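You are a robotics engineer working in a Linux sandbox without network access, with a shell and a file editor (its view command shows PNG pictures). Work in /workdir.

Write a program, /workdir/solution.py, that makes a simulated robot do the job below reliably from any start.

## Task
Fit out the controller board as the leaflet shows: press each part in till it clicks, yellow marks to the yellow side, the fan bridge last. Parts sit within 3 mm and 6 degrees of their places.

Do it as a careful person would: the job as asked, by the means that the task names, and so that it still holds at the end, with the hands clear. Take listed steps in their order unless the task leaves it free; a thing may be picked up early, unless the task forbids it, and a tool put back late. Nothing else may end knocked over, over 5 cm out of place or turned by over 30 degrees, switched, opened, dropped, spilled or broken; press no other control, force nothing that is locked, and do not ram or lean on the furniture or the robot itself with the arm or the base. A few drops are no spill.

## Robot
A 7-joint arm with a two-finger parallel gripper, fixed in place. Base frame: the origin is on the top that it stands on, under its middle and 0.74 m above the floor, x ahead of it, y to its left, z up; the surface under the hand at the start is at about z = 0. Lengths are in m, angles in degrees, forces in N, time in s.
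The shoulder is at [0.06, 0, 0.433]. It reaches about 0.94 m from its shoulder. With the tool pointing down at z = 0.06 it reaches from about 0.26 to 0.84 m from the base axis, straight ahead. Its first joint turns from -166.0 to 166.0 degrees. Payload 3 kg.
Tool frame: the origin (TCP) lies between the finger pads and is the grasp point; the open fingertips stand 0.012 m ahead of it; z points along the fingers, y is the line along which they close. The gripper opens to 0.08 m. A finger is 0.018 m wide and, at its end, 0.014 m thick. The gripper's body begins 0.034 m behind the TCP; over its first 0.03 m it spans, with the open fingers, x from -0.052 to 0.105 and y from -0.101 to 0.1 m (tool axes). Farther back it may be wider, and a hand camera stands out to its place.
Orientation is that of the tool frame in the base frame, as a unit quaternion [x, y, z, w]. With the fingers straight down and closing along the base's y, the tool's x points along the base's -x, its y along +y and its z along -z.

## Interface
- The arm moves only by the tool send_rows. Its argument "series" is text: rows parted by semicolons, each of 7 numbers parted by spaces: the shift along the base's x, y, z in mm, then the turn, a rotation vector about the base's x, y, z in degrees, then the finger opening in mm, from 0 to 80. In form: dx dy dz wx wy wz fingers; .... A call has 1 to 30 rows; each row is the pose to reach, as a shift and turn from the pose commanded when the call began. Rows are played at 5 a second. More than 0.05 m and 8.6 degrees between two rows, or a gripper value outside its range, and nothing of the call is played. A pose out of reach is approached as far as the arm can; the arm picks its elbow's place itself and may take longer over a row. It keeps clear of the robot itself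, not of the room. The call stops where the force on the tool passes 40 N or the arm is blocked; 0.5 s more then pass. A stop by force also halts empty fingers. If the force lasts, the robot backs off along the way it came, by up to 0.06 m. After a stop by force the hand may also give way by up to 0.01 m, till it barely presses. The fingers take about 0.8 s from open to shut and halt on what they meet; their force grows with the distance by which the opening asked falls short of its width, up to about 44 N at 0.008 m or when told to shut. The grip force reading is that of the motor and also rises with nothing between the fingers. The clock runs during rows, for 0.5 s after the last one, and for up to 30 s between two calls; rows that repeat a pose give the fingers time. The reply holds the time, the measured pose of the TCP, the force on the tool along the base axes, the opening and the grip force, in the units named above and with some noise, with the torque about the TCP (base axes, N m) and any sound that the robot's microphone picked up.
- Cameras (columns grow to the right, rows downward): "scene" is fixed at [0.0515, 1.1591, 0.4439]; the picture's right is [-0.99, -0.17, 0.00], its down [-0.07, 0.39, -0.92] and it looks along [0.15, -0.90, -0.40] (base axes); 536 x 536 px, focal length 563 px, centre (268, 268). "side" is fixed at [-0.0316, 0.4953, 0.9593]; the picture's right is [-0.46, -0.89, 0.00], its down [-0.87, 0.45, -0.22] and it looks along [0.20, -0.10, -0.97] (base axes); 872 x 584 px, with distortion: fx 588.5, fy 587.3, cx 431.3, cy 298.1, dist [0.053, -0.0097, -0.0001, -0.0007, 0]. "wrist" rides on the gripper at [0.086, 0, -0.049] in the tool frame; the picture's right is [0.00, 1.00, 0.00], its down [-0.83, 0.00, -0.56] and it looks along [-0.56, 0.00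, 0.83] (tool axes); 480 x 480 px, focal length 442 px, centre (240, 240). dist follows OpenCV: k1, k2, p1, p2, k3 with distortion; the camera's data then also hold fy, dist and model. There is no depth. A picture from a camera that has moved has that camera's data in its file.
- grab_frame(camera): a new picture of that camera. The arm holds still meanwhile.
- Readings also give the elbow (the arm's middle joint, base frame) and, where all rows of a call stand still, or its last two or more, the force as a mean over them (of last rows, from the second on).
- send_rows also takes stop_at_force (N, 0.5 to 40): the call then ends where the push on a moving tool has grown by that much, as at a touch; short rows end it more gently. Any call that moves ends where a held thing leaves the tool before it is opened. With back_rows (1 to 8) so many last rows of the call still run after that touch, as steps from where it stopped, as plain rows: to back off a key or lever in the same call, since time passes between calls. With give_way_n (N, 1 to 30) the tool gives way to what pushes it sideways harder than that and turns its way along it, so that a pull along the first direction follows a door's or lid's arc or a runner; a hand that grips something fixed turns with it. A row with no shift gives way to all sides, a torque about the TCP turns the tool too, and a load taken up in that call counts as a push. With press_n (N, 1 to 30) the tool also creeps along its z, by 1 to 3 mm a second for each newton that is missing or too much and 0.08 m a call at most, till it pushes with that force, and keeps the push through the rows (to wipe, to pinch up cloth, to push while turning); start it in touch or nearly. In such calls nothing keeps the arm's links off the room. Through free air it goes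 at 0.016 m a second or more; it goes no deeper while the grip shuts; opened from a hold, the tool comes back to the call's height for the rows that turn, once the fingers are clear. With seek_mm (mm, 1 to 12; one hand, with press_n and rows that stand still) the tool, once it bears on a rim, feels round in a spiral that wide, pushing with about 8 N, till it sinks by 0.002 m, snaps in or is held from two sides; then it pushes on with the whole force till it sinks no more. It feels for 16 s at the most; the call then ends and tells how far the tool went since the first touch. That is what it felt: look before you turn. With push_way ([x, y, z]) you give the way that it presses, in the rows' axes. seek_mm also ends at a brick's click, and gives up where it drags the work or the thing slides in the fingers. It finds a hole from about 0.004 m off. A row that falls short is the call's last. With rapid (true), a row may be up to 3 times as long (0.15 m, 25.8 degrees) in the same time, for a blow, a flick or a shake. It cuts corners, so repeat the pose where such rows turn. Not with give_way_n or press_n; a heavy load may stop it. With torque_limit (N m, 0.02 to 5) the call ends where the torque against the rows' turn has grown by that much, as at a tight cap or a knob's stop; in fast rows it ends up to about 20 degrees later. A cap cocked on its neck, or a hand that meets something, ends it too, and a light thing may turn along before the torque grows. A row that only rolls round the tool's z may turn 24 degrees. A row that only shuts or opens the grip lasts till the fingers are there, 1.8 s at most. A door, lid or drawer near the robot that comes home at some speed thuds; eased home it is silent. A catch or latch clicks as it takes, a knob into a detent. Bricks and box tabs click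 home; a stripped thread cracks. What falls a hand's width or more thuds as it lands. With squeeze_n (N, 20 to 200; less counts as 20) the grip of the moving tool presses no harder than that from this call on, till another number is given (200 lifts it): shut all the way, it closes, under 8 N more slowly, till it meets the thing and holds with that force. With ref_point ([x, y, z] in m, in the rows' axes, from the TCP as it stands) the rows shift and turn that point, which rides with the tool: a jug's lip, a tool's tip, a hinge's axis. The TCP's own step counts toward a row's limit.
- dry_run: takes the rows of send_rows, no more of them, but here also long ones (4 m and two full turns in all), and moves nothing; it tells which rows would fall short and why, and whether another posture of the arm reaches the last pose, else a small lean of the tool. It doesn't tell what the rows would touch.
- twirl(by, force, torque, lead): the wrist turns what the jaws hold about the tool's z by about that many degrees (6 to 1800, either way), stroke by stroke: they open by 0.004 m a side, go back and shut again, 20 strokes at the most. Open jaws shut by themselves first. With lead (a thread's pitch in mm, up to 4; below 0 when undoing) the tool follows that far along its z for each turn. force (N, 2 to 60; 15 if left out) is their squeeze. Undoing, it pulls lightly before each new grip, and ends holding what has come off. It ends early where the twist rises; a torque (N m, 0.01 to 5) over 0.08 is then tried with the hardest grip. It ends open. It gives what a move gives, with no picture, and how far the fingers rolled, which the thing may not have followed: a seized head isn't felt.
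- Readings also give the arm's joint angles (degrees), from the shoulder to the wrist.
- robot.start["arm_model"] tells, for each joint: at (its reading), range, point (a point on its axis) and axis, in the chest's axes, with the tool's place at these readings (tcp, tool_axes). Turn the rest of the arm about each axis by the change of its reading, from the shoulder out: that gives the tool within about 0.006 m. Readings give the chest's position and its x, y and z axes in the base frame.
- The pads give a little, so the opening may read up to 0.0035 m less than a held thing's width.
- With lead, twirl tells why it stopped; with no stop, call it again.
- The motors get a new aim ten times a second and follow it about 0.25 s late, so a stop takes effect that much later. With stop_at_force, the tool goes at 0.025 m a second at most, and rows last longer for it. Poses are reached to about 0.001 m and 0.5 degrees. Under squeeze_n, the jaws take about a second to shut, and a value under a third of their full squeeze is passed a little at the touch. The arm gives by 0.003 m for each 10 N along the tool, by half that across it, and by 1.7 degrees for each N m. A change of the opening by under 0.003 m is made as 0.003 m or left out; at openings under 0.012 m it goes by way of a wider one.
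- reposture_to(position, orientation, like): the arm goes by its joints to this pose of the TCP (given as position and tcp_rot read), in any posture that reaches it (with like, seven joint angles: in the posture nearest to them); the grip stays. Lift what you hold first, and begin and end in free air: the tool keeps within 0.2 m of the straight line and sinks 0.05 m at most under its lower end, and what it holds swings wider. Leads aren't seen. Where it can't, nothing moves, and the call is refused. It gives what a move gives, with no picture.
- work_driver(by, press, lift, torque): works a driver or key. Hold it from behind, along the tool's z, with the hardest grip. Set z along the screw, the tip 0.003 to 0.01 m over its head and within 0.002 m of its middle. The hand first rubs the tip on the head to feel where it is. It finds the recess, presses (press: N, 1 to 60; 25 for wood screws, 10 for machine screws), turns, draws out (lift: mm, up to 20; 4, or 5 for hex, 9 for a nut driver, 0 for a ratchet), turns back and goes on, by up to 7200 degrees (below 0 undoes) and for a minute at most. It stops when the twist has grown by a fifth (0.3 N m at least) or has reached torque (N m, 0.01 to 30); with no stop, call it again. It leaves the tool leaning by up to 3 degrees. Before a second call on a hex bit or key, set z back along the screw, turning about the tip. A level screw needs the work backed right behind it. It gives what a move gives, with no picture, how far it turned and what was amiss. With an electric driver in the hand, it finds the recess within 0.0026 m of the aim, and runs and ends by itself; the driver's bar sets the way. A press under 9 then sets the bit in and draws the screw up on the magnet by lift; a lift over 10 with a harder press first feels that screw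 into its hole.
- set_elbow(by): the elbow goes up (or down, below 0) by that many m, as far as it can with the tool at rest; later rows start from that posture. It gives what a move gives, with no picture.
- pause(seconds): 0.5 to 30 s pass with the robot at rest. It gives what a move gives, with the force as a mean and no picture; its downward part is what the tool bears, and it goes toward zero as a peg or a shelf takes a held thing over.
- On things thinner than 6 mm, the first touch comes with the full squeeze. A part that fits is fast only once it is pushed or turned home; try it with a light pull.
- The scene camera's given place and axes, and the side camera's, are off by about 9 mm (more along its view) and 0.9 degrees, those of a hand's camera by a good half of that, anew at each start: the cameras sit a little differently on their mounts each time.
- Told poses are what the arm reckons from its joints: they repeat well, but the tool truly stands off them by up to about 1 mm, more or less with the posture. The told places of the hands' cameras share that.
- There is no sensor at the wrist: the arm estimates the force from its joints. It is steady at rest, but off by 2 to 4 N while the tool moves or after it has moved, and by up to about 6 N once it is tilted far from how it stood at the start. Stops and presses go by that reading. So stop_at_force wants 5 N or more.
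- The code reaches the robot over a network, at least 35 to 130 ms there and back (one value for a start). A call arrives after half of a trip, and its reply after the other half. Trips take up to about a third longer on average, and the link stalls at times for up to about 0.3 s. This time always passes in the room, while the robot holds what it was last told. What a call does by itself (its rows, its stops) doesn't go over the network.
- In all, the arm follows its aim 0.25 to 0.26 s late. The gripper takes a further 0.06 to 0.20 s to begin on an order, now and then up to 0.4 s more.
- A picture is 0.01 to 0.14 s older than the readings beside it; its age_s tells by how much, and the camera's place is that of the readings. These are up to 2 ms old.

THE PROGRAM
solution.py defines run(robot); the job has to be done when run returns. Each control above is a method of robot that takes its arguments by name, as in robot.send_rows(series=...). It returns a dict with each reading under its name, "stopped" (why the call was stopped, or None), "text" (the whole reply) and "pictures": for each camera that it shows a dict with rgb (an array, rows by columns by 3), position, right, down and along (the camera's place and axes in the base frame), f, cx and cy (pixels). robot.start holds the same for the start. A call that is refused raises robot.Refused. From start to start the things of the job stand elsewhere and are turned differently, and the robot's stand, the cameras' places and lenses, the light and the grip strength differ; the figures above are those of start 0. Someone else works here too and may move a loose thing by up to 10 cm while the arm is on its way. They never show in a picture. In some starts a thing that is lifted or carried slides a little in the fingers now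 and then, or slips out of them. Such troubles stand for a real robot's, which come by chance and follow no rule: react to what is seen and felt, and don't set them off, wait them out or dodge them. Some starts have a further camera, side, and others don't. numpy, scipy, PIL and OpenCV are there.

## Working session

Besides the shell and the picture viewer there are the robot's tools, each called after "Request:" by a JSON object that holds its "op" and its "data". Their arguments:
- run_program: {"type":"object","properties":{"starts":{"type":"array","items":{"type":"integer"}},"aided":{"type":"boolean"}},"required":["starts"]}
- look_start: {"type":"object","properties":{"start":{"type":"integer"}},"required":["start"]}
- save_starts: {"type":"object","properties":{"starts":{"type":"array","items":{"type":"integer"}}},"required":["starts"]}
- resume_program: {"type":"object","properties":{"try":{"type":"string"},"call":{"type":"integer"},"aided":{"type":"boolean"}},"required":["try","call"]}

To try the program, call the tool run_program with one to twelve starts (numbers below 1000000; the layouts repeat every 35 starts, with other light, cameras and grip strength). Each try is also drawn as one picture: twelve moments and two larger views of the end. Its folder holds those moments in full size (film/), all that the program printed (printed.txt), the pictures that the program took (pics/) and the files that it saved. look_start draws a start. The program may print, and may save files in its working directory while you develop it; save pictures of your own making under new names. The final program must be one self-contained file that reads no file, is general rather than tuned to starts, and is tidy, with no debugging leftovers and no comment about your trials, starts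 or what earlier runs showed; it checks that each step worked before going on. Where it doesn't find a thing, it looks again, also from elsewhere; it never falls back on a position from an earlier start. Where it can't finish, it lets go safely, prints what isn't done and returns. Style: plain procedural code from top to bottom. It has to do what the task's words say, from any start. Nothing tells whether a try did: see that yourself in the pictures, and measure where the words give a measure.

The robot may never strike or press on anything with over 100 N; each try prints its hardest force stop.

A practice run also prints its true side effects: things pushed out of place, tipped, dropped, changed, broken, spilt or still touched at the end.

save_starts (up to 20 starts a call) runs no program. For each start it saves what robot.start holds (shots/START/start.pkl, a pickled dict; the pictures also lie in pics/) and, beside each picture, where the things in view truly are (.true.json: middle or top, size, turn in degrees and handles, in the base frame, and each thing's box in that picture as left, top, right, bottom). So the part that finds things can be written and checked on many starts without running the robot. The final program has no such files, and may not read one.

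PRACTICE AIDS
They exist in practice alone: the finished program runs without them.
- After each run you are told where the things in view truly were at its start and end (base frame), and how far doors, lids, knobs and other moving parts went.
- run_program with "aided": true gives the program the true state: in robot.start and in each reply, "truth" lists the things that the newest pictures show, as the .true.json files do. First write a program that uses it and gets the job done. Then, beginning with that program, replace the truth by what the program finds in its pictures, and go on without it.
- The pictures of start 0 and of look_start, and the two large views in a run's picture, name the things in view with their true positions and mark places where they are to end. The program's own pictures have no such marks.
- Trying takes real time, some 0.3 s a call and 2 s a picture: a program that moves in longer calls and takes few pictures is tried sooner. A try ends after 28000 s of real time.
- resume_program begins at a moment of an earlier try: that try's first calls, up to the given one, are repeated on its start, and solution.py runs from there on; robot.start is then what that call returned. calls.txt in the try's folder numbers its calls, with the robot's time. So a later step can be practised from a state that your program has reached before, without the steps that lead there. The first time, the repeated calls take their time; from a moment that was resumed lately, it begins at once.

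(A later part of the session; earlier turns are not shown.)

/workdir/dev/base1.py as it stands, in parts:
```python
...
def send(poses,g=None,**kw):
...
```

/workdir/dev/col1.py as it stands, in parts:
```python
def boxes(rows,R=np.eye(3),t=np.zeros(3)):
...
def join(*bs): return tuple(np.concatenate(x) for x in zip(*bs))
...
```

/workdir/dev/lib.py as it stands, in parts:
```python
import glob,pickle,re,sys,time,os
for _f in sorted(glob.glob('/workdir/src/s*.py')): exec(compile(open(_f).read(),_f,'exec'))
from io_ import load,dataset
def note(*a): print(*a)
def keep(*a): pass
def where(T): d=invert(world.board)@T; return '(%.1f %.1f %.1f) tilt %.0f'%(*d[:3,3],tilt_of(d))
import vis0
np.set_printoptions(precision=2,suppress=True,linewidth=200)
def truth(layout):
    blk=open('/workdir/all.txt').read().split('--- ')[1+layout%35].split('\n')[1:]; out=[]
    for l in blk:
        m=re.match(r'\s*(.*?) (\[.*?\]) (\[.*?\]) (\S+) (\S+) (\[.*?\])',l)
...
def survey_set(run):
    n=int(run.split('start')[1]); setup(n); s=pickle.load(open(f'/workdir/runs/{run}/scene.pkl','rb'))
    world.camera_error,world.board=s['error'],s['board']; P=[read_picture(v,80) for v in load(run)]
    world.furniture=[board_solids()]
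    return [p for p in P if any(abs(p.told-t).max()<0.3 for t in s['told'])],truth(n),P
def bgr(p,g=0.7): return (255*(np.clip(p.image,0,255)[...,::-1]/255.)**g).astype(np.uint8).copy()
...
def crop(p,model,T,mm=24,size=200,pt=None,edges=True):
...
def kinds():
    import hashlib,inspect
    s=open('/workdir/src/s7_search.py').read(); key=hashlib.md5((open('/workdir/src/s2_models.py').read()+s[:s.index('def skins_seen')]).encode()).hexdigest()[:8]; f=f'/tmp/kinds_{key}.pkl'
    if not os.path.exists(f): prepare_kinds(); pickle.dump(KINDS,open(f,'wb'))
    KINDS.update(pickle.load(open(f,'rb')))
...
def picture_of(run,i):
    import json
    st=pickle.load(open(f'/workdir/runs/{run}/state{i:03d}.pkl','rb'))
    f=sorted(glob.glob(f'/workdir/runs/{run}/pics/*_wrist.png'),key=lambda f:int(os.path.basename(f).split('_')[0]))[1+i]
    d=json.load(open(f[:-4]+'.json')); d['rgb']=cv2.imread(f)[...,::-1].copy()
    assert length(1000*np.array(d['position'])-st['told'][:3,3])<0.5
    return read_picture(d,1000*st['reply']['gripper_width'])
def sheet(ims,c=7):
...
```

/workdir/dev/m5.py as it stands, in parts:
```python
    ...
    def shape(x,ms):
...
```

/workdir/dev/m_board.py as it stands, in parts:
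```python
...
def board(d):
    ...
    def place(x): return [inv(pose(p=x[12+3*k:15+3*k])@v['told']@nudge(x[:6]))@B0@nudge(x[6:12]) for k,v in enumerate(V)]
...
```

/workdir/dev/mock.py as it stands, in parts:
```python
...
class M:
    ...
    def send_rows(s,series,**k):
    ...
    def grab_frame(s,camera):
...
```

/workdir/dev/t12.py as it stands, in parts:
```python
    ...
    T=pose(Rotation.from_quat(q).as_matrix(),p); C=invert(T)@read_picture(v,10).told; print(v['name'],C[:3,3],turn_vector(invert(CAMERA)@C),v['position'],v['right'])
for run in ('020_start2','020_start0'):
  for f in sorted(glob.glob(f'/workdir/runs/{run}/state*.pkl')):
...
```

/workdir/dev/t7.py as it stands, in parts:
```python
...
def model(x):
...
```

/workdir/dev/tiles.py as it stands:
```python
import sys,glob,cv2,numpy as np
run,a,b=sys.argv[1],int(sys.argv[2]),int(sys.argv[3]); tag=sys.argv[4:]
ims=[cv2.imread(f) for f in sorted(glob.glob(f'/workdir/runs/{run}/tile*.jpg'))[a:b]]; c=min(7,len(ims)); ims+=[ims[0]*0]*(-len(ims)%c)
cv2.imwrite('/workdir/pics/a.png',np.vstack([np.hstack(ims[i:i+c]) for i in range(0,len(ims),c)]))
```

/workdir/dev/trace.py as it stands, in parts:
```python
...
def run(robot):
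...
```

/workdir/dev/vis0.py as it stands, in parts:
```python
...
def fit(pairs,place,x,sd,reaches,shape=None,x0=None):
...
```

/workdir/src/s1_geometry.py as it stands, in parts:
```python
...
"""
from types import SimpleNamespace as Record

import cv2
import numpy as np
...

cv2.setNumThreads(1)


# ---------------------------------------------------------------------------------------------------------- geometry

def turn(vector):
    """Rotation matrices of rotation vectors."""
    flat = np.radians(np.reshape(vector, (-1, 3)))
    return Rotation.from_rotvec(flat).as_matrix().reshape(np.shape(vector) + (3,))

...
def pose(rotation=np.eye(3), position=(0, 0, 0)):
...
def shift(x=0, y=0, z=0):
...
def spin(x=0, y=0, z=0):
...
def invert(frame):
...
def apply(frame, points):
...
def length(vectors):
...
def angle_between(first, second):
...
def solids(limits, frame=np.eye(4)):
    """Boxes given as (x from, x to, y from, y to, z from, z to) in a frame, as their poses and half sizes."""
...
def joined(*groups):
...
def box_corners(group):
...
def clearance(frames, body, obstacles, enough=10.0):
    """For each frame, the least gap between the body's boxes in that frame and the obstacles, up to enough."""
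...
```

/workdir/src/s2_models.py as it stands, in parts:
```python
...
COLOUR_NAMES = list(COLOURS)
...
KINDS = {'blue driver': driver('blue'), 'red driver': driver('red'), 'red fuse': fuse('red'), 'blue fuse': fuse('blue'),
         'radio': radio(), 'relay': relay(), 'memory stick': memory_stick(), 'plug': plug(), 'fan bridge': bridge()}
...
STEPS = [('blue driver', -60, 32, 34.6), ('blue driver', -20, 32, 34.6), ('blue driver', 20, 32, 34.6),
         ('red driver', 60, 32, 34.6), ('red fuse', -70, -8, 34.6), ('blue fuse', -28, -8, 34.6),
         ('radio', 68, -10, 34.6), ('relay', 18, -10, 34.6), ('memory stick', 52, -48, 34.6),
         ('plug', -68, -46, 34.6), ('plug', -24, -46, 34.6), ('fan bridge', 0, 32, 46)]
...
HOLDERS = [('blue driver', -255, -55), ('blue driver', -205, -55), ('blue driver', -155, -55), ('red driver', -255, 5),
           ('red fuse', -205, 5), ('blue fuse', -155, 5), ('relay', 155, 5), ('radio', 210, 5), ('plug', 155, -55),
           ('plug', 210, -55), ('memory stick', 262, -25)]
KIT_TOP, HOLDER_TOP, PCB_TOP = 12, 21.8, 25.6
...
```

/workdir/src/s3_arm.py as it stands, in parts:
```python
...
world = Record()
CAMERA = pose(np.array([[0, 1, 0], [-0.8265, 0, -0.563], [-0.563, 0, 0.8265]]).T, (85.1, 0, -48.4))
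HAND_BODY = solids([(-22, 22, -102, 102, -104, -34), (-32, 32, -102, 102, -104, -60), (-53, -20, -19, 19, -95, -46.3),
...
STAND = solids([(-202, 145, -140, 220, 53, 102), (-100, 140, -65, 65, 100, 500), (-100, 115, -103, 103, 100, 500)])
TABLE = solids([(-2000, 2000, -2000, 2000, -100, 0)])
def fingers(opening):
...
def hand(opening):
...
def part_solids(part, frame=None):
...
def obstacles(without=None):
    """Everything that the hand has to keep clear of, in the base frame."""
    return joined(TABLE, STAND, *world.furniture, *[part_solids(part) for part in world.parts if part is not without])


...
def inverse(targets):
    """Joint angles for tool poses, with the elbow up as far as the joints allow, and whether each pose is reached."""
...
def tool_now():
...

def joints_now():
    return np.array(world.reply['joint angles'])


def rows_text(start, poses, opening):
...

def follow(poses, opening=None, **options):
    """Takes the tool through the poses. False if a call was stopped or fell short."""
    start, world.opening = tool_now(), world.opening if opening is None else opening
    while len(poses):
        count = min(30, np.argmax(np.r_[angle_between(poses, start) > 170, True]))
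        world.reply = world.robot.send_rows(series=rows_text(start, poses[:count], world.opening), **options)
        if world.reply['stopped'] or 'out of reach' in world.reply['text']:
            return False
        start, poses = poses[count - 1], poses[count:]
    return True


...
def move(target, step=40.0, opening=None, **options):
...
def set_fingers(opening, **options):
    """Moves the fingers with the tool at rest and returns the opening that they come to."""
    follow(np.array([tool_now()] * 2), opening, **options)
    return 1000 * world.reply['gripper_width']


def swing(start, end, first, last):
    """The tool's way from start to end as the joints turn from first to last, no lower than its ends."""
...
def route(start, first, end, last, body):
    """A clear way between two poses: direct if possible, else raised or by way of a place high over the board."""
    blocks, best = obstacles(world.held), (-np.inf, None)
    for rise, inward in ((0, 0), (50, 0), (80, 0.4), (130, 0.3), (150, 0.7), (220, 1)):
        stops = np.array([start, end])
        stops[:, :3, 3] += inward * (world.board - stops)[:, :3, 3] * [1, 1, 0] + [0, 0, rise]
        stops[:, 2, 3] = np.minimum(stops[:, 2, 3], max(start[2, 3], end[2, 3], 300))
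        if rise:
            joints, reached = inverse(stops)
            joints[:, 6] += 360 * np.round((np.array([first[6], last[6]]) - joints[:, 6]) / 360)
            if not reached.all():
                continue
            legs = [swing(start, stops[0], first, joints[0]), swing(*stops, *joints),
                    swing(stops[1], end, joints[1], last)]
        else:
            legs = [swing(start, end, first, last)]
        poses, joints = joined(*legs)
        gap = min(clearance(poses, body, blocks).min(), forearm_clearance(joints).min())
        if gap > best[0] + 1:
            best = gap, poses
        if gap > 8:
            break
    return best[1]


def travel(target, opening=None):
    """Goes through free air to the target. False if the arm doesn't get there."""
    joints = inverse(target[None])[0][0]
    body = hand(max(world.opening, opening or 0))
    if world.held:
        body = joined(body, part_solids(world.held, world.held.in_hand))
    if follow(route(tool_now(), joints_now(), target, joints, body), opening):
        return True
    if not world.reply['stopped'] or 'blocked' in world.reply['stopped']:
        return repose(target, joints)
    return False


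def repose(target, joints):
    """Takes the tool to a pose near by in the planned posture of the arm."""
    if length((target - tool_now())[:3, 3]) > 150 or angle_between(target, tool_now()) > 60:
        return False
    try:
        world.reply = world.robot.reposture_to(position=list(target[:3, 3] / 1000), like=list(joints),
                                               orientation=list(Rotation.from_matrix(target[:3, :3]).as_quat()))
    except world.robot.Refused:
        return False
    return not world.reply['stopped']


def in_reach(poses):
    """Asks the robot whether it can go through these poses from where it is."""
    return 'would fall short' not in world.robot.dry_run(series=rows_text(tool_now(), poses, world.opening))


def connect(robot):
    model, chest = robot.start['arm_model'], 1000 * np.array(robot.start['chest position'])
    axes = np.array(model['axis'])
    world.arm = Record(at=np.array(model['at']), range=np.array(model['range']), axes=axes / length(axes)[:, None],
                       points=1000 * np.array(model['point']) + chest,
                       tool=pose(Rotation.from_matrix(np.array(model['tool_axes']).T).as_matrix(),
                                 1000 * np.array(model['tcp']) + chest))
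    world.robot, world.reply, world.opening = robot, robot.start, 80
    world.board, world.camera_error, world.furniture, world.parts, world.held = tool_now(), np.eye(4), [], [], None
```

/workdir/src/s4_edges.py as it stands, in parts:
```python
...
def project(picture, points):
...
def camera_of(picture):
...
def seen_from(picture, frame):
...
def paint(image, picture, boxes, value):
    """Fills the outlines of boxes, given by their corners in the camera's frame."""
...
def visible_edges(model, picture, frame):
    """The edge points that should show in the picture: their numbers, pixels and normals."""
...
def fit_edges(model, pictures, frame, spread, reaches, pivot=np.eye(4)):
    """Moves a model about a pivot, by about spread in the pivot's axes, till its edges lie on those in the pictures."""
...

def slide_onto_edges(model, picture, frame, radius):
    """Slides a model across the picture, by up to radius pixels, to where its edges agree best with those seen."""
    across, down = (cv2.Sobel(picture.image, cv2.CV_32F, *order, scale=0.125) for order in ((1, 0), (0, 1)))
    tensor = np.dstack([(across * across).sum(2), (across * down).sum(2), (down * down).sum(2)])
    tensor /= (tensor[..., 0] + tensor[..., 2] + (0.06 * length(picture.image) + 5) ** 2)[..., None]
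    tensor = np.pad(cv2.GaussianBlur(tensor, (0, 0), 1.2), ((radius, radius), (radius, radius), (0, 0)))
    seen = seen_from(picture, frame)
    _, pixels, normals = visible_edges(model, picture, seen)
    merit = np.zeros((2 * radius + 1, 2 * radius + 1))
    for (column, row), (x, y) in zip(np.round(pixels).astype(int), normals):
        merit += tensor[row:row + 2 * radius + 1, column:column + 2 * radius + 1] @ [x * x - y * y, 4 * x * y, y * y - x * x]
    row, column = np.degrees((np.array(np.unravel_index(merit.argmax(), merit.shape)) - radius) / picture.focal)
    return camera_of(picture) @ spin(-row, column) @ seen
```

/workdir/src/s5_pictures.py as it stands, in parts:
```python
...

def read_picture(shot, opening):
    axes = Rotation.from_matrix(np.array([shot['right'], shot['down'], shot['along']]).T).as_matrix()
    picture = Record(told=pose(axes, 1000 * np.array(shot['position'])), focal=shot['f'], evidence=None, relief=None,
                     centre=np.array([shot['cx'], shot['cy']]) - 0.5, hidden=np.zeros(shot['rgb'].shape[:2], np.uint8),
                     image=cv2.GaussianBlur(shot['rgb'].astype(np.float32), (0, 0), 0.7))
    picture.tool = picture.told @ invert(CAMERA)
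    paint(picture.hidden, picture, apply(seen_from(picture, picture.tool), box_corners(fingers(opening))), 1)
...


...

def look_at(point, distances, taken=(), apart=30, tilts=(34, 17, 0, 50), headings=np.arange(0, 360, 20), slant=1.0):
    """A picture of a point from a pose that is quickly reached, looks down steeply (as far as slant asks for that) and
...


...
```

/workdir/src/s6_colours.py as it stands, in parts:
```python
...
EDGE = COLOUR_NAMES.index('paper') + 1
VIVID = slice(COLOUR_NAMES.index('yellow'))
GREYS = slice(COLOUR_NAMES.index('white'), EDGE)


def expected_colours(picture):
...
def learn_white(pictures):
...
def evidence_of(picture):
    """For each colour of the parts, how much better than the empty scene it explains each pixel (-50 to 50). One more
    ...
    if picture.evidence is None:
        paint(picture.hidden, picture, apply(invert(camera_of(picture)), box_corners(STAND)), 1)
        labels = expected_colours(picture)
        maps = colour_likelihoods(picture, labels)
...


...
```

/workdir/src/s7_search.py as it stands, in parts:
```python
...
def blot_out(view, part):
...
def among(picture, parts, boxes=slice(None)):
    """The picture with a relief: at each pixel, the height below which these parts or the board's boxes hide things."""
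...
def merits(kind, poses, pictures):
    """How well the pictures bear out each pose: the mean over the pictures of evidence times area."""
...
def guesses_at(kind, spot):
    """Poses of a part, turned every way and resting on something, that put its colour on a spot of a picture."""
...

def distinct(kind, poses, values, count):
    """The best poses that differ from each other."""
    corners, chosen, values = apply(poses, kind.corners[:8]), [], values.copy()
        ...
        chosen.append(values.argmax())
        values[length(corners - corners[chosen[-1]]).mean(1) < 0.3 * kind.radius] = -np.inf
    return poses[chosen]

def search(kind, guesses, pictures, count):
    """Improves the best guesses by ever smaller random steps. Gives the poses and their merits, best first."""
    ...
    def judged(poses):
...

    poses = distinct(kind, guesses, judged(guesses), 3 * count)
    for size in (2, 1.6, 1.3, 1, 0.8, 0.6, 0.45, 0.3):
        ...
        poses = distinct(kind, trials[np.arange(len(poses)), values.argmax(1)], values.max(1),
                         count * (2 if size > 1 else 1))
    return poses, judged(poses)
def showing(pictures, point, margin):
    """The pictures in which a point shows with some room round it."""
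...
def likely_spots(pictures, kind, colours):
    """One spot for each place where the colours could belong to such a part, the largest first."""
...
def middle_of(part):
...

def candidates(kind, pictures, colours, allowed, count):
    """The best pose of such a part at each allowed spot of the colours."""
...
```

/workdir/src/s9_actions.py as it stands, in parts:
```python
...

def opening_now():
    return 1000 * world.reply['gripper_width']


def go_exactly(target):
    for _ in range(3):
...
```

View /workdir/pics/a.png

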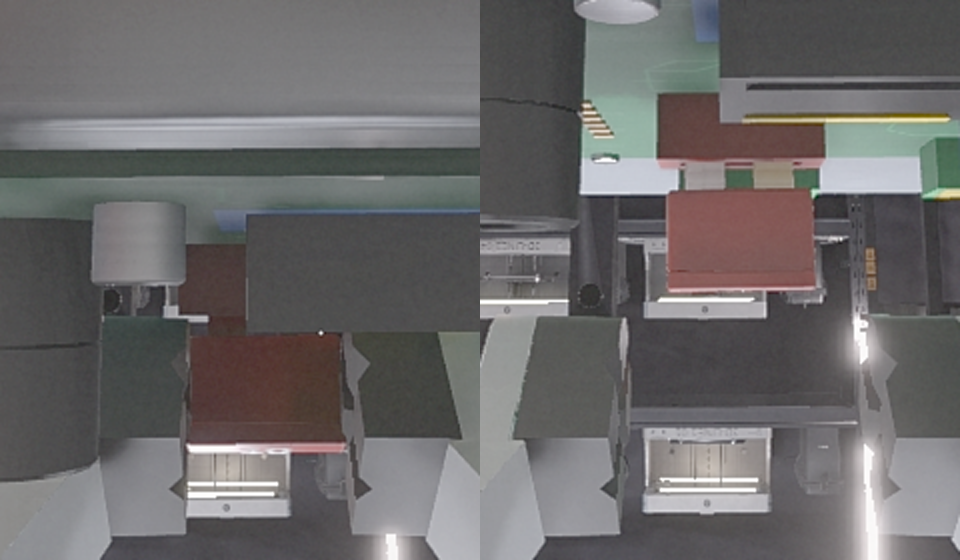

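Request:
{"op": "resume_program", "data": {"try": "022_start0", "call": 118, "aided": true}}

```text
start 0: the program ran to its end; ended at 207 s after 12 calls; force stops 0; side effects: none; picture: runs/023_start0/film.png
truly, at the start (base frame, m): blue stepper driver middle [0.187, 0.666, 0.019], turned 113.0 degrees; blue stepper driver middle [0.123, 0.331, 0.01], turned -85.0 degrees; blue stepper driver middle [0.109, 0.651, 0.007], turned 40.0 degrees; red stepper driver middle [0.251, 0.698, 0.01], turned 162.0 degrees; red blade fuse middle [0.265, 0.538, 0.015], turned -80.0 degrees; blue blade fuse middle [0.377, 0.424, 0.003], turned -156.0 degrees; grey relay middle [0.323, 0.124, 0.02], turned -41.0 degrees; silver radio module middle [0.326, 0.183, 0.02], turned 118.0 degrees; green terminal plug middle [0.283, 0.214, 0.019], turned -137.0 degrees; green terminal plug middle [0.249, 0.128, 0.019], turned 162.0 degrees; purple memory stick middle [0.215, 0.108, 0.031], turned -90.0 degrees; orange fan bridge middle [0.334, 0.555, 0.03], turned -90.0 degrees; leaflet middle [0.549, 0.368, 0.133], turned -90.0 degrees; controller board middle [0.24, 0.37, 0.029], turned -90.0 degrees; controller kit board middle [0.25, 0.37, 0.011], turned -90.0 degrees
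truly, at the end (base frame, m): blue stepper driver middle [0.187, 0.667, 0.019], turned 113.0 degrees; blue stepper driver middle [0.123, 0.331, 0.01], turned -85.0 degrees; blue stepper driver middle [0.109, 0.651, 0.007], turned 40.0 degrees; red stepper driver middle [0.272, 0.31, 0.04], turned -90.0 degrees; red blade fuse middle [0.232, 0.441, 0.038], turned -91.0 degrees; blue blade fuse middle [0.377, 0.424, 0.003], turned -156.0 degrees; grey relay middle [0.323, 0.124, 0.02], turned -41.0 degrees; silver radio module middle [0.326, 0.183, 0.02], turned 118.0 degrees; green terminal plug middle [0.283, 0.214, 0.019], turned -137.0 degrees; green terminal plug middle [0.249, 0.128, 0.019], turned 162.0 degrees; purple memory stick middle [0.215, 0.108, 0.031], turned -90.0 degrees; orange fan bridge middle [0.334, 0.555, 0.03], turned -90.0 degrees; controller board middle [0.24, 0.37, 0.029], turned -90.0 degrees; controller kit board middle [0.25, 0.37, 0.011], turned -90.0 degrees; leaflet middle [0.549, 0.368, 0.133], turned -90.0 degrees; blue cloth middle [0.263, 0.815, 0.023], its own corners [[0.187, 0.839, 0.001], [0.194, 0.726, 0.007], [0.341, 0.849, 0.001], [0.248, 0.876, 0.018]], 21% lying open
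196.5 [248.4 439.9  67.3] [ 2.4 -0.9 -3.1] [ 0.38  0.47 -0.05] 0.028 None 
198.3 [232.5 440.3  90.1] [ 0.8 -4.1 -1.2] [0.55 0.17 0.1 ] 0.0 None 
199.4 [232.  440.1  67. ] [ 0.7 -3.  -1.4] [0.47 0.18 0.09] 0.0 None 
200.2 [232.1 440.   67.2] [ 0.6 -3.1 -1.3] [0.47 0.2  0.09] 0.0 None 
201.2 [232.1 439.6  64.6] [ 0.9 -2.5 -1.2] [0.47 0.31 0.19] 0.0 None 
202.2 [232.  439.9  63.7] [ 1.2 -2.4  1.8] [0.39 0.29 0.28] 0.0 None 
203.1 [232.2 440.2  63.6] [ 0.6 -4.   6.7] [0.35 0.26 0.27] 0.0 None 
204.1 [232.4 440.3  63.6] [ 0.4 -4.9  9.9] [0.31 0.27 0.27] 0.0 None 
205.0 [232.5 440.6  63.1] [ 0.5 -6.2 14.7] [0.24 0.26 0.24] 0.0 None 
205.9 [232.3 440.2  59.7] [ 0.5 -5.5 11.3] [0.13 0.33 0.23] 0.0 None SNAP
206.9 [232.1 439.6  74.8] [ 1.5 -2.1 -1.3] [0.45 0.4  0.15] 0.0 None
```

```bash
cd /workdir && python dev/tiles.py 020_start2 0 28
```

```text
(no output)
```

View /workdir/pics/a.png

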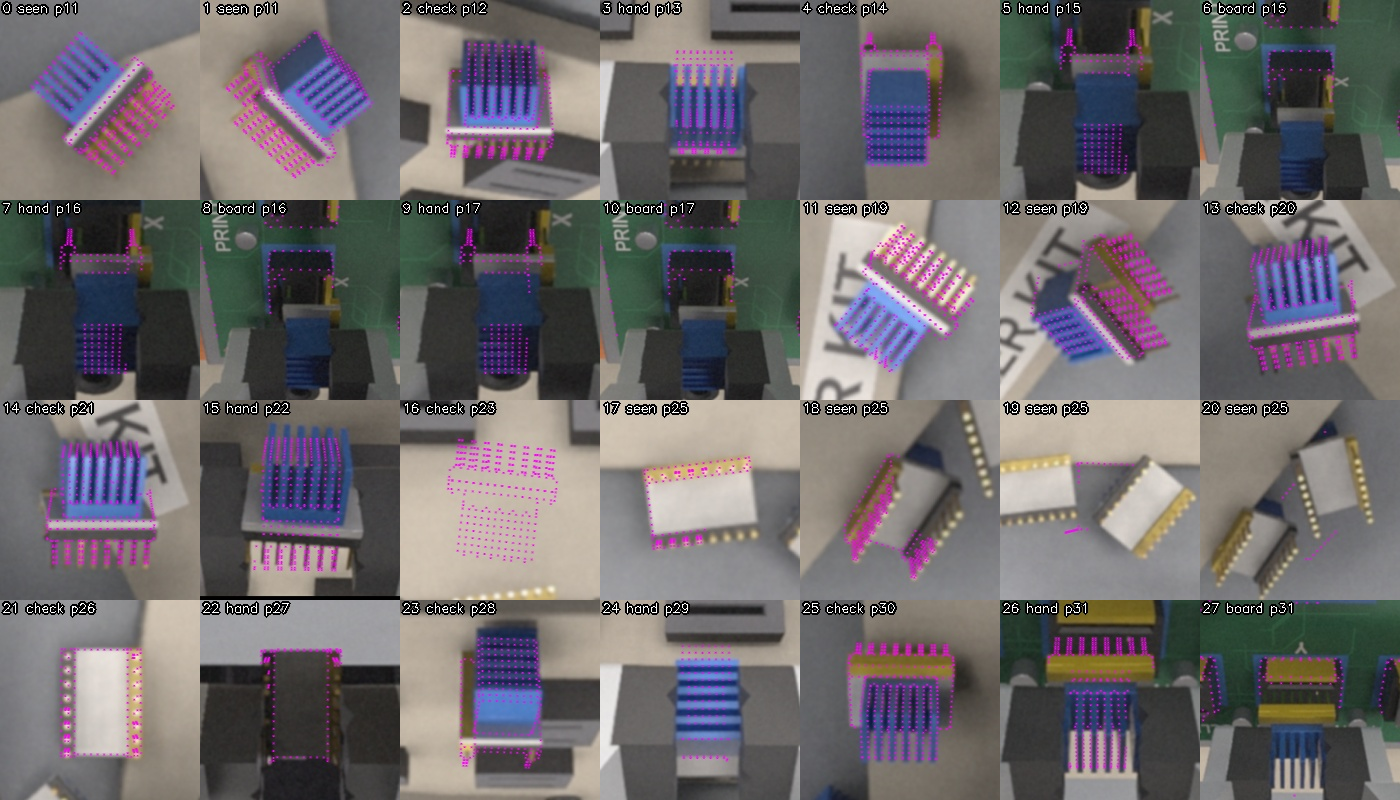

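```bash
cd /workdir/dev && cat > t14.py <<'E'
from lib import *
kinds(); ims=[]
for r,pts in [('020_start0',[(325,-107,10),(481,75,12),(204,-107,11),(241,88,18)]),('020_start2',[(155,5,33),(-505,-99,15)])]:
    P,T,A=survey_set(r); learn_white(P)
    for pt in pts:
        V=showing(P,apply(world.board,pt),6)[:2]; print(pt,len(V))
        for p in (V*2)[:2]:
            ims.append(crop(p,BOARD,world.board,mm=45,size=200,pt=np.array(pt,float),edges=False))
            E=evidence_of(p); q=Record(**vars(p)); q.image=np.dstack([E[COLOUR_NAMES.index('slate')]*2.+100,E[EDGE]*2.+100,E[COLOUR_NAMES.index('gold')]*2.+100]).astype(np.float32)
            ims.append(crop(q,BOARD,world.board,mm=45,size=200,pt=np.array(pt,float),edges=False))
sheet(ims,8)
E
python t14.py
```

```text
(325, -107, 10) 2
(481, 75, 12) 0
(204, -107, 11) 1
(241, 88, 18) 2
(155, 5, 33) 2
(-505, -99, 15) 0
```

View /workdir/pics/a.png

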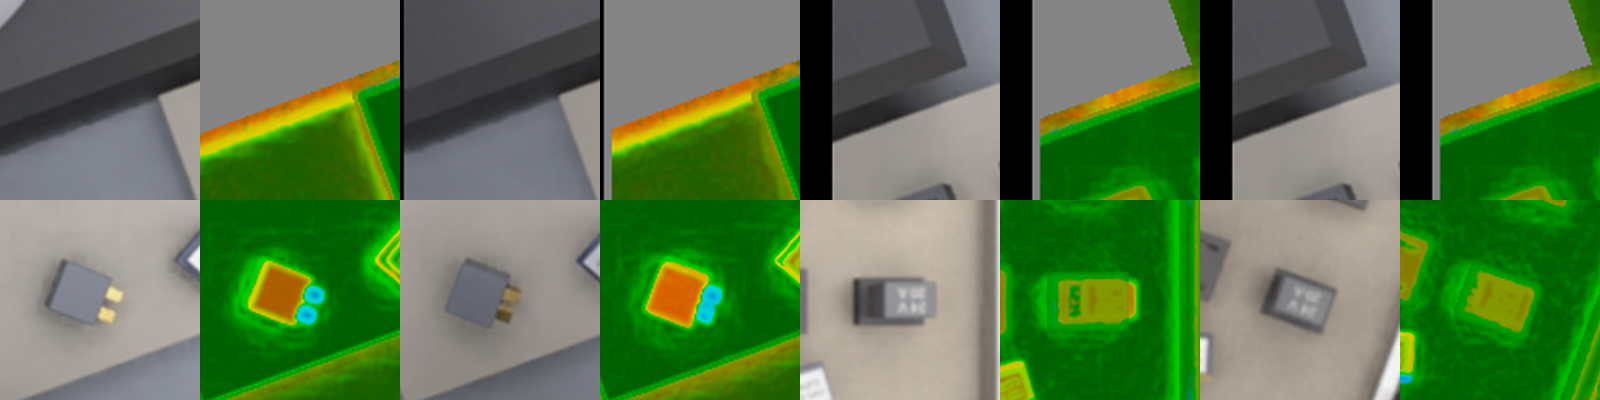

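```bash
cd /workdir/dev && cat > t15.py <<'E'
from lib import *
import collections
C=collections.Counter()
for n in range(35):
    T=truth(n); K=[t for t in T if 'kit board' in t.name]; B=[t for t in T if t.name=='controller board']
    if not B: print(n,'no board'); continue
    Bd=pose(turn([0,0,B[0].yaw]),B[0].p*[1,1,0]); line=''
    for t in T:
        if t.kind:
            p=apply(invert(Bd),t.p); inh=[h for h in HOLDERS if length(p[:2]-h[1:])<4 and t.tilt<10]
            if inh: C[t.kind]+=1; line+=' '+t.kind
            if p[1]>120 or abs(p[0])>300 or p[1]<-100: C['off '+t.kind]+=1
            if abs(p[0])<110 and abs(p[1])<72: line+=' ON CONTROLLER:'+t.kind
    print(n,len([t for t in T if t.kind]),line,end=' |')
print(C)
E
python t15.py
```

```text
0 12  memory stick |1 12  memory stick |2 12  relay memory stick |3 12  plug memory stick |4 no board
5 12  memory stick |6 12  red fuse relay memory stick |7 12  red fuse relay memory stick |8 12  memory stick |9 12  memory stick |10 12  memory stick |11 no board
12 no board
13 12  memory stick |14 12  memory stick |15 12  memory stick |16 no board
17 12  memory stick |18 12  red fuse plug memory stick |19 12  blue fuse radio memory stick |20 12  radio memory stick |21 12  memory stick |22 12  memory stick |23 12  plug memory stick |24 12  memory stick |25 12  memory stick |26 no board
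27 12  memory stick |28 12  memory stick |29 12  memory stick |30 12  memory stick |31 12  red fuse memory stick |32 no board
33 12  blue driver memory stick |34 12  memory stick |Counter({'off blue driver': 40, 'memory stick': 29, 'off red driver': 15, 'off red fuse': 10, 'off blue fuse': 9, 'off plug': 7, 'red fuse': 4, 'relay': 3, 'plug': 3, 'off radio': 3, 'off fan bridge': 2, 'radio': 2, 'off relay': 2, 'blue fuse': 1, 'blue driver': 1})
```

```bash
cd /workdir && cp -r src src_v1 && python - <<'E'
def edit(f, *pairs):
    p='/workdir/src/'+f; s=open(p).read()
    for a,b in pairs:
        assert s.count(a)==1,(f,a,s.count(a)); s=s.replace(a,b)
    open(p,'w').write(s)
def between(f,a,b,new):
    p='/workdir/src/'+f; s=open(p).read(); i=s.index(a); j=s.index(b,i) if b else len(s); open(p,'w').write(s[:i]+new+s[j:])
edit('s1_geometry.py',("from types import SimpleNamespace as Record\n\n",""),("cv2.setNumThreads(1)\n",'''cv2.setNumThreads(1)


class Record:
    """A set of named values."""

    def __init__(self, **values):
        vars(self).update(values)
'''))
edit('s3_arm.py',("(85.1, 0, -48.4)","(86, 0, -48.6)"),
("""def joints_now():""","""def opening_now():
    return 1000 * world.reply['gripper_width']


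def joints_now():"""),
("""    return joined(TABLE, STAND, *world.furniture, *[part_solids(part) for part in world.parts if part is not without])""",
"""    parts = [part for part in world.parts if part is not without and (part.sure or part.merit > 20)]
    return joined(TABLE, STAND, *world.furniture, *map(part_solids, parts))"""),
("""def follow(poses""","""def send(series, **options):
    \"\"\"Plays rows and counts the clicks that are heard. False if the call was stopped or fell short.\"\"\"
    world.reply = world.robot.send_rows(series=series, **options)
    world.clicks += world.reply['text'].count('snap')
    trace_reply() #D
    return not world.reply['stopped'] and 'out of reach' not in world.reply['text']


def follow(poses"""),
("""        world.reply = world.robot.send_rows(series=rows_text(start, poses[:count], world.opening), **options)
        if world.reply['stopped'] or 'out of reach' in world.reply['text']:
""","""        if not send(rows_text(start, poses[:count], world.opening), **options):
"""),
("    return 1000 * world.reply['gripper_width']\n\n\ndef swing","    return opening_now()\n\n\ndef swing"),
("""    \"\"\"A clear way between two poses: direct if possible, else raised or by way of a place high over the board.\"\"\"
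    blocks, best = obstacles(world.held), (-np.inf, None)""","""    \"\"\"A clear way between two poses: direct if possible, else raised or by way of a place high over the board.\"\"\"
    blocks, best = obstacles(world.held), (-3, None)"""),
("world.robot, world.reply, world.opening = robot, robot.start, 80","world.robot, world.reply, world.opening, world.clicks = robot, robot.start, 80, 0"))
between('s3_arm.py','def travel(','def repose(','''def travel(target, opening=None):
    """Goes through free air to the target. False if the arm doesn't get there."""
    joints = inverse(target[None])[0][0]
    body = hand(max(opening_now(), opening or 0))
    if world.held:
        body = joined(body, part_solids(world.held, world.held.in_hand))
    poses = route(tool_now(), joints_now(), target, joints, body)
    if poses is None and move(shift(z=40) @ tool_now(), stop_at_force=15):
        note('! no route') #D
        poses = route(tool_now(), joints_now(), target, joints, body)
    if poses is None:
        return False
    if follow(np.concatenate([poses, poses[-1:]]), opening):
        return True
    if not world.reply['stopped'] or 'blocked' in world.reply['stopped']:
        return repose(target, joints)
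    return False


''')
between('s3_arm.py','def in_reach(','def connect(','')
edit('s3_arm.py',("    return not world.reply['stopped']\n\n\n","    note('! reposed', world.reply['stopped']) #D\n    return not world.reply['stopped']\n\n\n"))

between('s4_edges.py','def slide_onto_edges(',None,'''def edge_field(picture):
    """How strongly, and which way, the colour changes at each pixel. Times edge_weights, it tells how well an edge fits."""
    across, down = (cv2.Sobel(picture.image, cv2.CV_32F, *order, scale=0.125) for order in ((1, 0), (0, 1)))
    field = np.dstack([(across * across).sum(2), (across * down).sum(2), (down * down).sum(2)])
    field /= (field[..., 0] + field[..., 2] + (0.06 * length(picture.image) + 5) ** 2)[..., None]
    return cv2.GaussianBlur(field, (0, 0), 1.2) * (picture.hidden == 0)[..., None]


def edge_weights(normals):
    x, y = normals.T
    return np.c_[x * x - y * y, 4 * x * y, y * y - x * x]


def slide_onto_edges(model, picture, frame, radius):
    """Slides a model across the picture, by up to radius pixels, to where its edges agree best with those seen."""
    field = np.pad(edge_field(picture), ((radius, radius), (radius, radius), (0, 0)))
    seen, size = seen_from(picture, frame), 2 * radius + 1
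    _, pixels, normals = visible_edges(model, picture, seen)
    merit = np.zeros((size, size))
    for (column, row), weights in zip(np.round(pixels).astype(int), edge_weights(normals)):
        merit += field[row:row + size, column:column + size] @ weights
    row, column = np.degrees((np.array(np.unravel_index(merit.argmax(), merit.shape)) - radius) / picture.focal)
    return camera_of(picture) @ spin(-row, column) @ seen
''')
between('s5_pictures.py','def read_picture(','def look_at(','''def read_picture(shot):
    axes = Rotation.from_matrix(np.array([shot['right'], shot['down'], shot['along']]).T).as_matrix()
    tool = pose(axes @ CAMERA[:3, :3].T, tool_now()[:3, 3])
    picture = Record(tool=tool, told=tool @ CAMERA, focal=shot['f'], centre=np.array([shot['cx'], shot['cy']]) - 0.5,
                     image=cv2.GaussianBlur(shot['rgb'].astype(np.float32), (0, 0), 0.7),
                     hidden=np.zeros(shot['rgb'].shape[:2], np.uint8), evidence=None, relief=None)
    paint(picture.hidden, picture, apply(seen_from(picture, tool), box_corners(fingers(opening_now()))), 1)
    picture.hidden = cv2.dilate(picture.hidden, np.ones((9, 9)), borderValue=1)
    return picture


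def take_picture():
    return read_picture(world.robot.grab_frame(camera='wrist')['pictures']['wrist'])


''')
edit('s6_colours.py',("""        paint(picture.hidden, picture, apply(invert(camera_of(picture)), box_corners(STAND)), 1)
""","""        paint(picture.hidden, picture, apply(invert(camera_of(picture)), box_corners(STAND_AND_SHADOW)), 1)
"""),("GREYS = slice(COLOUR_NAMES.index('white'), EDGE)\n","GREYS = slice(COLOUR_NAMES.index('white'), EDGE)\nSTAND_AND_SHADOW = joined(STAND, solids([(-208, 151, -146, 226, 0, 60)]))\n"))
between('s7_search.py','def candidates(',None,'''def new_part(kind, poses, merit, views):
    """A part at the first of these poses. It is sure once it has been seen closely."""
    return Record(kind=kind, pose=poses[0], others=poses, merit=merit, views=views, sure=False, seated=False)


def candidates(kind, pictures, colours, allowed, count):
    """The best pose of such a part at each allowed spot of the colours."""
    found = []
    for spot in [spot for spot in likely_spots(pictures, kind, colours) if allowed(spot.point)][:count]:
        views, guesses = showing(pictures, spot.point, 6)[:4] or [spot.picture], guesses_at(kind, spot)
        if len(guesses):
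            poses, values = search(kind, guesses, views, 3)
            found.append(new_part(kind, poses, values[0], views))
    return found


def relay_in_holder(pictures, allowed):
    """The relay has its holder's colour, so there it's known by its edges alone."""
    kind, frame = KINDS['relay'], world.board @ shift(*[place[1:] for place in HOLDERS if place[0] == 'relay'][0], HOLDER_TOP)
    views = showing(pictures, frame[:3, 3], 12)
    if not views or not allowed(frame[:3, 3]):
        return []
    frame, quality = fit_edges(kind.model, views, frame, [0.7, 0.7, 0.3, 1, 1, 1], [2, 1.5, 1])
    note('  holder q %.2f' % quality) #D
    return [new_part(kind, frame[None], 600 * quality, views)] if quality > 0.17 else []


def on_table(point):
    """Whether a point lies where parts may lie: near the kit and before the leaflet."""
    x, y, _ = apply(invert(world.board), point)
    along, behind, _ = apply(invert(world.leaflet), point)
    return abs(x) < 540 and -300 < y < 300 and (behind < 5 or abs(along) > 240)


def overlap(part, blocks):
    """How deep the part's body reaches into these boxes."""
    body = solids(part.kind.body)
    return -min(clearance(part.pose[None], (body[0][i:i + 1], body[1][i:i + 1]), blocks, 0)[0] for i in range(len(body[0])))


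def identify(pictures, names, known, allowed):
    """The parts of the named kinds that show beside the known ones. Those with a strong colour come first; what is left
    of yellow, gold and grey may then be a radio, a relay or a driver on its head."""
    vivid = [(name, [KINDS[name].sign]) for name in KINDS if KINDS[name].sign in COLOUR_NAMES[VIVID]]
    faint = [(name, ['yellow', 'gold']) for name in ('radio', 'relay', 'blue driver', 'red driver')]
    parts, views = [], [among(picture, known) for picture in pictures]
    for searches in (vivid, faint + [('relay', ['slate'])]):
        found = [part for name, colours in searches if name in names
                 for part in candidates(KINDS[name], views, colours, allowed, 10)]
        for part in sorted(found, key=lambda part: -part.merit):
            blocks = joined(world.furniture[0], *map(part_solids, known + parts))
            if merits(part.kind, part.pose[None], part.views)[0] > max(10, part.merit / 2) and (
                    part.merit > 80 or overlap(part, blocks) < 4):
                parts.append(part)
                for view in views:
                    blot_out(view, part)
    return parts + (relay_in_holder(views, allowed) if 'relay' in names else [])


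def settle(part):
    """Where a part is about in one of its resting poses, makes that exact."""
    kind, middle = part.kind, middle_of(part)
    up = kind.rests[(kind.rests[:, 2, :3] @ part.pose[2, :3]).argmax(), 2, :3]
    swing_by = np.degrees(np.cross(part.pose[:3, :3] @ up, [0, 0, 1]))
    rested = pose(turn(swing_by), middle) @ pose(position=-middle) @ part.pose
    bottom = apply(rested, kind.corners)[:, 2].min()
    gap = bottom - KIT_TOP * (bottom > KIT_TOP / 2)
    if length(swing_by) < 7 and (abs(gap) < 3 or up[2] > 0.99):
        part.pose = shift(z=-gap * (abs(gap) < 3 and (up[2] < 0.99 or kind.tipping is not None))) @ rested


def sharpen(part, views):
    """Fits the best poses of a part to the edges in close pictures and keeps the one that agrees best."""
    kind, reach = part.kind, [6, 4] * (part.kind.radius > 50) + [3, 2, 1.5, 1]
    fits = [fit_edges(kind.model, views, frame, [2, 2, 2, 6, 6, 6], reach, pose(position=kind.middle))
            for frame in [*part.others, part.pose @ spin(z=180)]]
    poses, qualities = map(np.array, zip(*fits))
    values = merits(kind, poses, views)
    best = (values + 30 * kind.radius * qualities).argmax()
    part.pose, part.merit = poses[best], values[best]
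    part.sure = len(views) > 1 and qualities[best] > (0.12 if part.merit > 90 else 0.19)
    note('  seen', kind.name, where(part.pose), 'merit', values.round(), qualities.round(2), '' if part.sure else 'UNSURE') #D
    keep(views, part, 'seen') #D
    settle(part)


def others_than(part):
    return [other for other in world.parts if other is not part]


def wanted_kinds():
    """The kinds of which some part hasn't been seen closely yet."""
    names = [step[0] for step in STEPS]
    return {name for name in names if names.count(name) > sum(part.seated for part in world.parts if part.kind.name == name)
            } - {part.kind.name for part in world.parts if part.sure and part.kind.radius > 50}


def survey(pictures):
    """Finds the loose parts roughly. Those that have been seen closely are kept if they still show in their places."""
    for part in [part for part in world.parts if not part.seated]:
        views = [among(picture, []) for picture in showing(pictures, middle_of(part), 6)]
        if views and (not part.sure or merits(part.kind, part.pose[None], views)[0] < 20):
            world.parts.remove(part)
    for part in identify(pictures, wanted_kinds(), world.parts, on_table):
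        part.views = None
        world.parts.append(part)
        note('  rough', part.kind.name, where(part.pose), round(part.merit)) #D


def inspect(part):
    """Looks closely at a part from two sides, and finds it and its neighbours anew."""
    point, pictures, large = middle_of(part), [], part.kind.radius > 50
    for _ in range(2):
        picture = look_at(point, (270, 240, 300) if large else (150, 180, 220), pictures, 35, (34, 20, 48, 6, -8, 60))
        pictures += [picture] if picture else []
    world.parts = [other for other in others_than(part) if other.seated or other.kind.radius > 50
                   or length(middle_of(other) - point) > 40 or len(showing(pictures, middle_of(other), 8)) < 2]
    known = [middle_of(other) for other in world.parts]

    def allowed(at):
        return on_table(at) and length((at - point)[:2]) < (110 if large else 55) and all(
            length(at - other) > 12 for other in known)

    for new in identify(pictures, wanted_kinds(), world.parts, allowed):
        sharpen(new, [among(picture, world.parts) for picture in showing(pictures, middle_of(new), 4) or pictures])
        new.views = None
        if new.sure or new.merit > 60:
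            world.parts.append(new)


def track(part, view, turned, shifts, pivot, spread):
    """Finds a part near its expected pose in one picture, trying each of the turned poses with each of the shifts and
    then fitting edges about the pivot. Gives the pose and the quality of the fit."""
    kind, field, trials, values = part.kind, edge_field(view), [], []

    def worth(poses, edges):
        moved = length(apply(poses, kind.middle) - middle_of(part)) / 1.2
        angle = np.minimum(angle_between(poses, part.pose), 10) * kind.radius / 70
        return merits(kind, poses, [view]) + kind.radius * (30 * edges - 0.7 * np.log1p(moved ** 2 + angle ** 2))

    for frame in turned:
        trials.append(pose(position=shifts) @ frame)
        index, _, normals = visible_edges(kind.model, view, seen_from(view, frame))
        pixels = project(view, apply(seen_from(view, trials[-1]), kind.model.edges[index]))
        column, row = np.clip(pixels + 0.5, 0, len(field) - 1).astype(int).transpose(2, 0, 1)
        values.append(worth(trials[-1], (field[row, column] * edge_weights(normals)).sum((1, 2)) / (len(index) + 10)))
    guesses = [part.pose, *distinct(kind, np.concatenate(trials), np.concatenate(values), 4, 1.5)]
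    fits = [fit_edges(kind.model, [view], guess, spread, [2, 1.5, 1], invert(guess) @ pivot) for guess in guesses]
    poses, qualities = map(np.array, zip(*fits))
    best = worth(poses, qualities).argmax()
    TRACKED[:] = worth(poses, qualities).round(), qualities.round(2) #D
    return poses[best], qualities[best]
''')
edit('s7_search.py',("def distinct(kind, poses, values, count):\n    \"\"\"The best poses that differ from each other.\"\"\"","def distinct(kind, poses, values, count, apart):\n    \"\"\"The best poses whose corners lie that far from each other's.\"\"\""),
("mean(1) < 0.3 * kind.radius]","mean(1) < apart]"),("judged(guesses), 3 * count)","judged(guesses), 3 * count, 0.3 * kind.radius)"),("count * (2 if size > 1 else 1))","count * (2 if size > 1 else 1), 0.3 * kind.radius)"))
p='/workdir/dev/trace.py'; s=open(p).read()
s=s.replace("def where(T):","""TRACKED = [0, 0]
def trace_reply():
    r = world.reply; extra = [l for l in r['text'].split('\\n') if l.startswith(('heard', 'the tool went')) or 'reach' in l or 'short' in l]
    if r['stopped'] or extra: note('   >', (r['stopped'] or '').split(';')[0][8:90], ' | '.join(extra)[:200], np.round(r['ft_force']))
def where(T):""")
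open(p,'w').write(s)
p='/workdir/dev/lib.py'; s=open(p).read()
s=s.replace("def keep(*a): pass","""def keep(*a): pass
TRACKED=[0,0]
_rp=read_picture
def read_picture(shot,opening,position=None):
    axes=np.array([shot['right'],shot['down'],shot['along']]).T; keep_=world.reply
    if position is None: position=(pose(axes,1000*np.array(shot['position']))@invert(CAMERA))[:3,3]/1000
    world.reply=dict(position=position,tcp_rot=[0,1,0,0],gripper_width=opening/1000); p=_rp(shot); world.reply=keep_; return p""")
s=s.replace("""    assert length(1000*np.array(d['position'])-st['told'][:3,3])<0.5
    return read_picture(d,1000*st['reply']['gripper_width'])""","""    assert length(1000*np.array(d['position'])-st['told'][:3,3])<7
    return read_picture(d,1000*st['reply']['gripper_width'],st['reply']['position'] if int(run[:3])>23 else None)""")
s=s.replace("if any(abs(p.told-t).max()<0.3 for t in s['told'])","if any(abs(p.told-t)[:3,:3].max()<0.003 and abs(p.told-t).max()<7 for t in s['told'])")
open(p,'w').write(s)
E
grep -n "def clearance" -A22 src/s1_geometry.py | head -8
```

```text
127:def clearance(frames, body, obstacles, enough=10.0):
128-    """For each frame, the least gap between the body's boxes in that frame and the obstacles, up to enough."""
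129-    gaps, back = np.full(len(frames), float(enough)), invert(obstacles[0])
130-
131-    def distances(points, which):
132-        return length(np.maximum(abs(apply(back[which], points)) - obstacles[1][which, None], 0))
133-
134-    for box, half in zip(*body):
```

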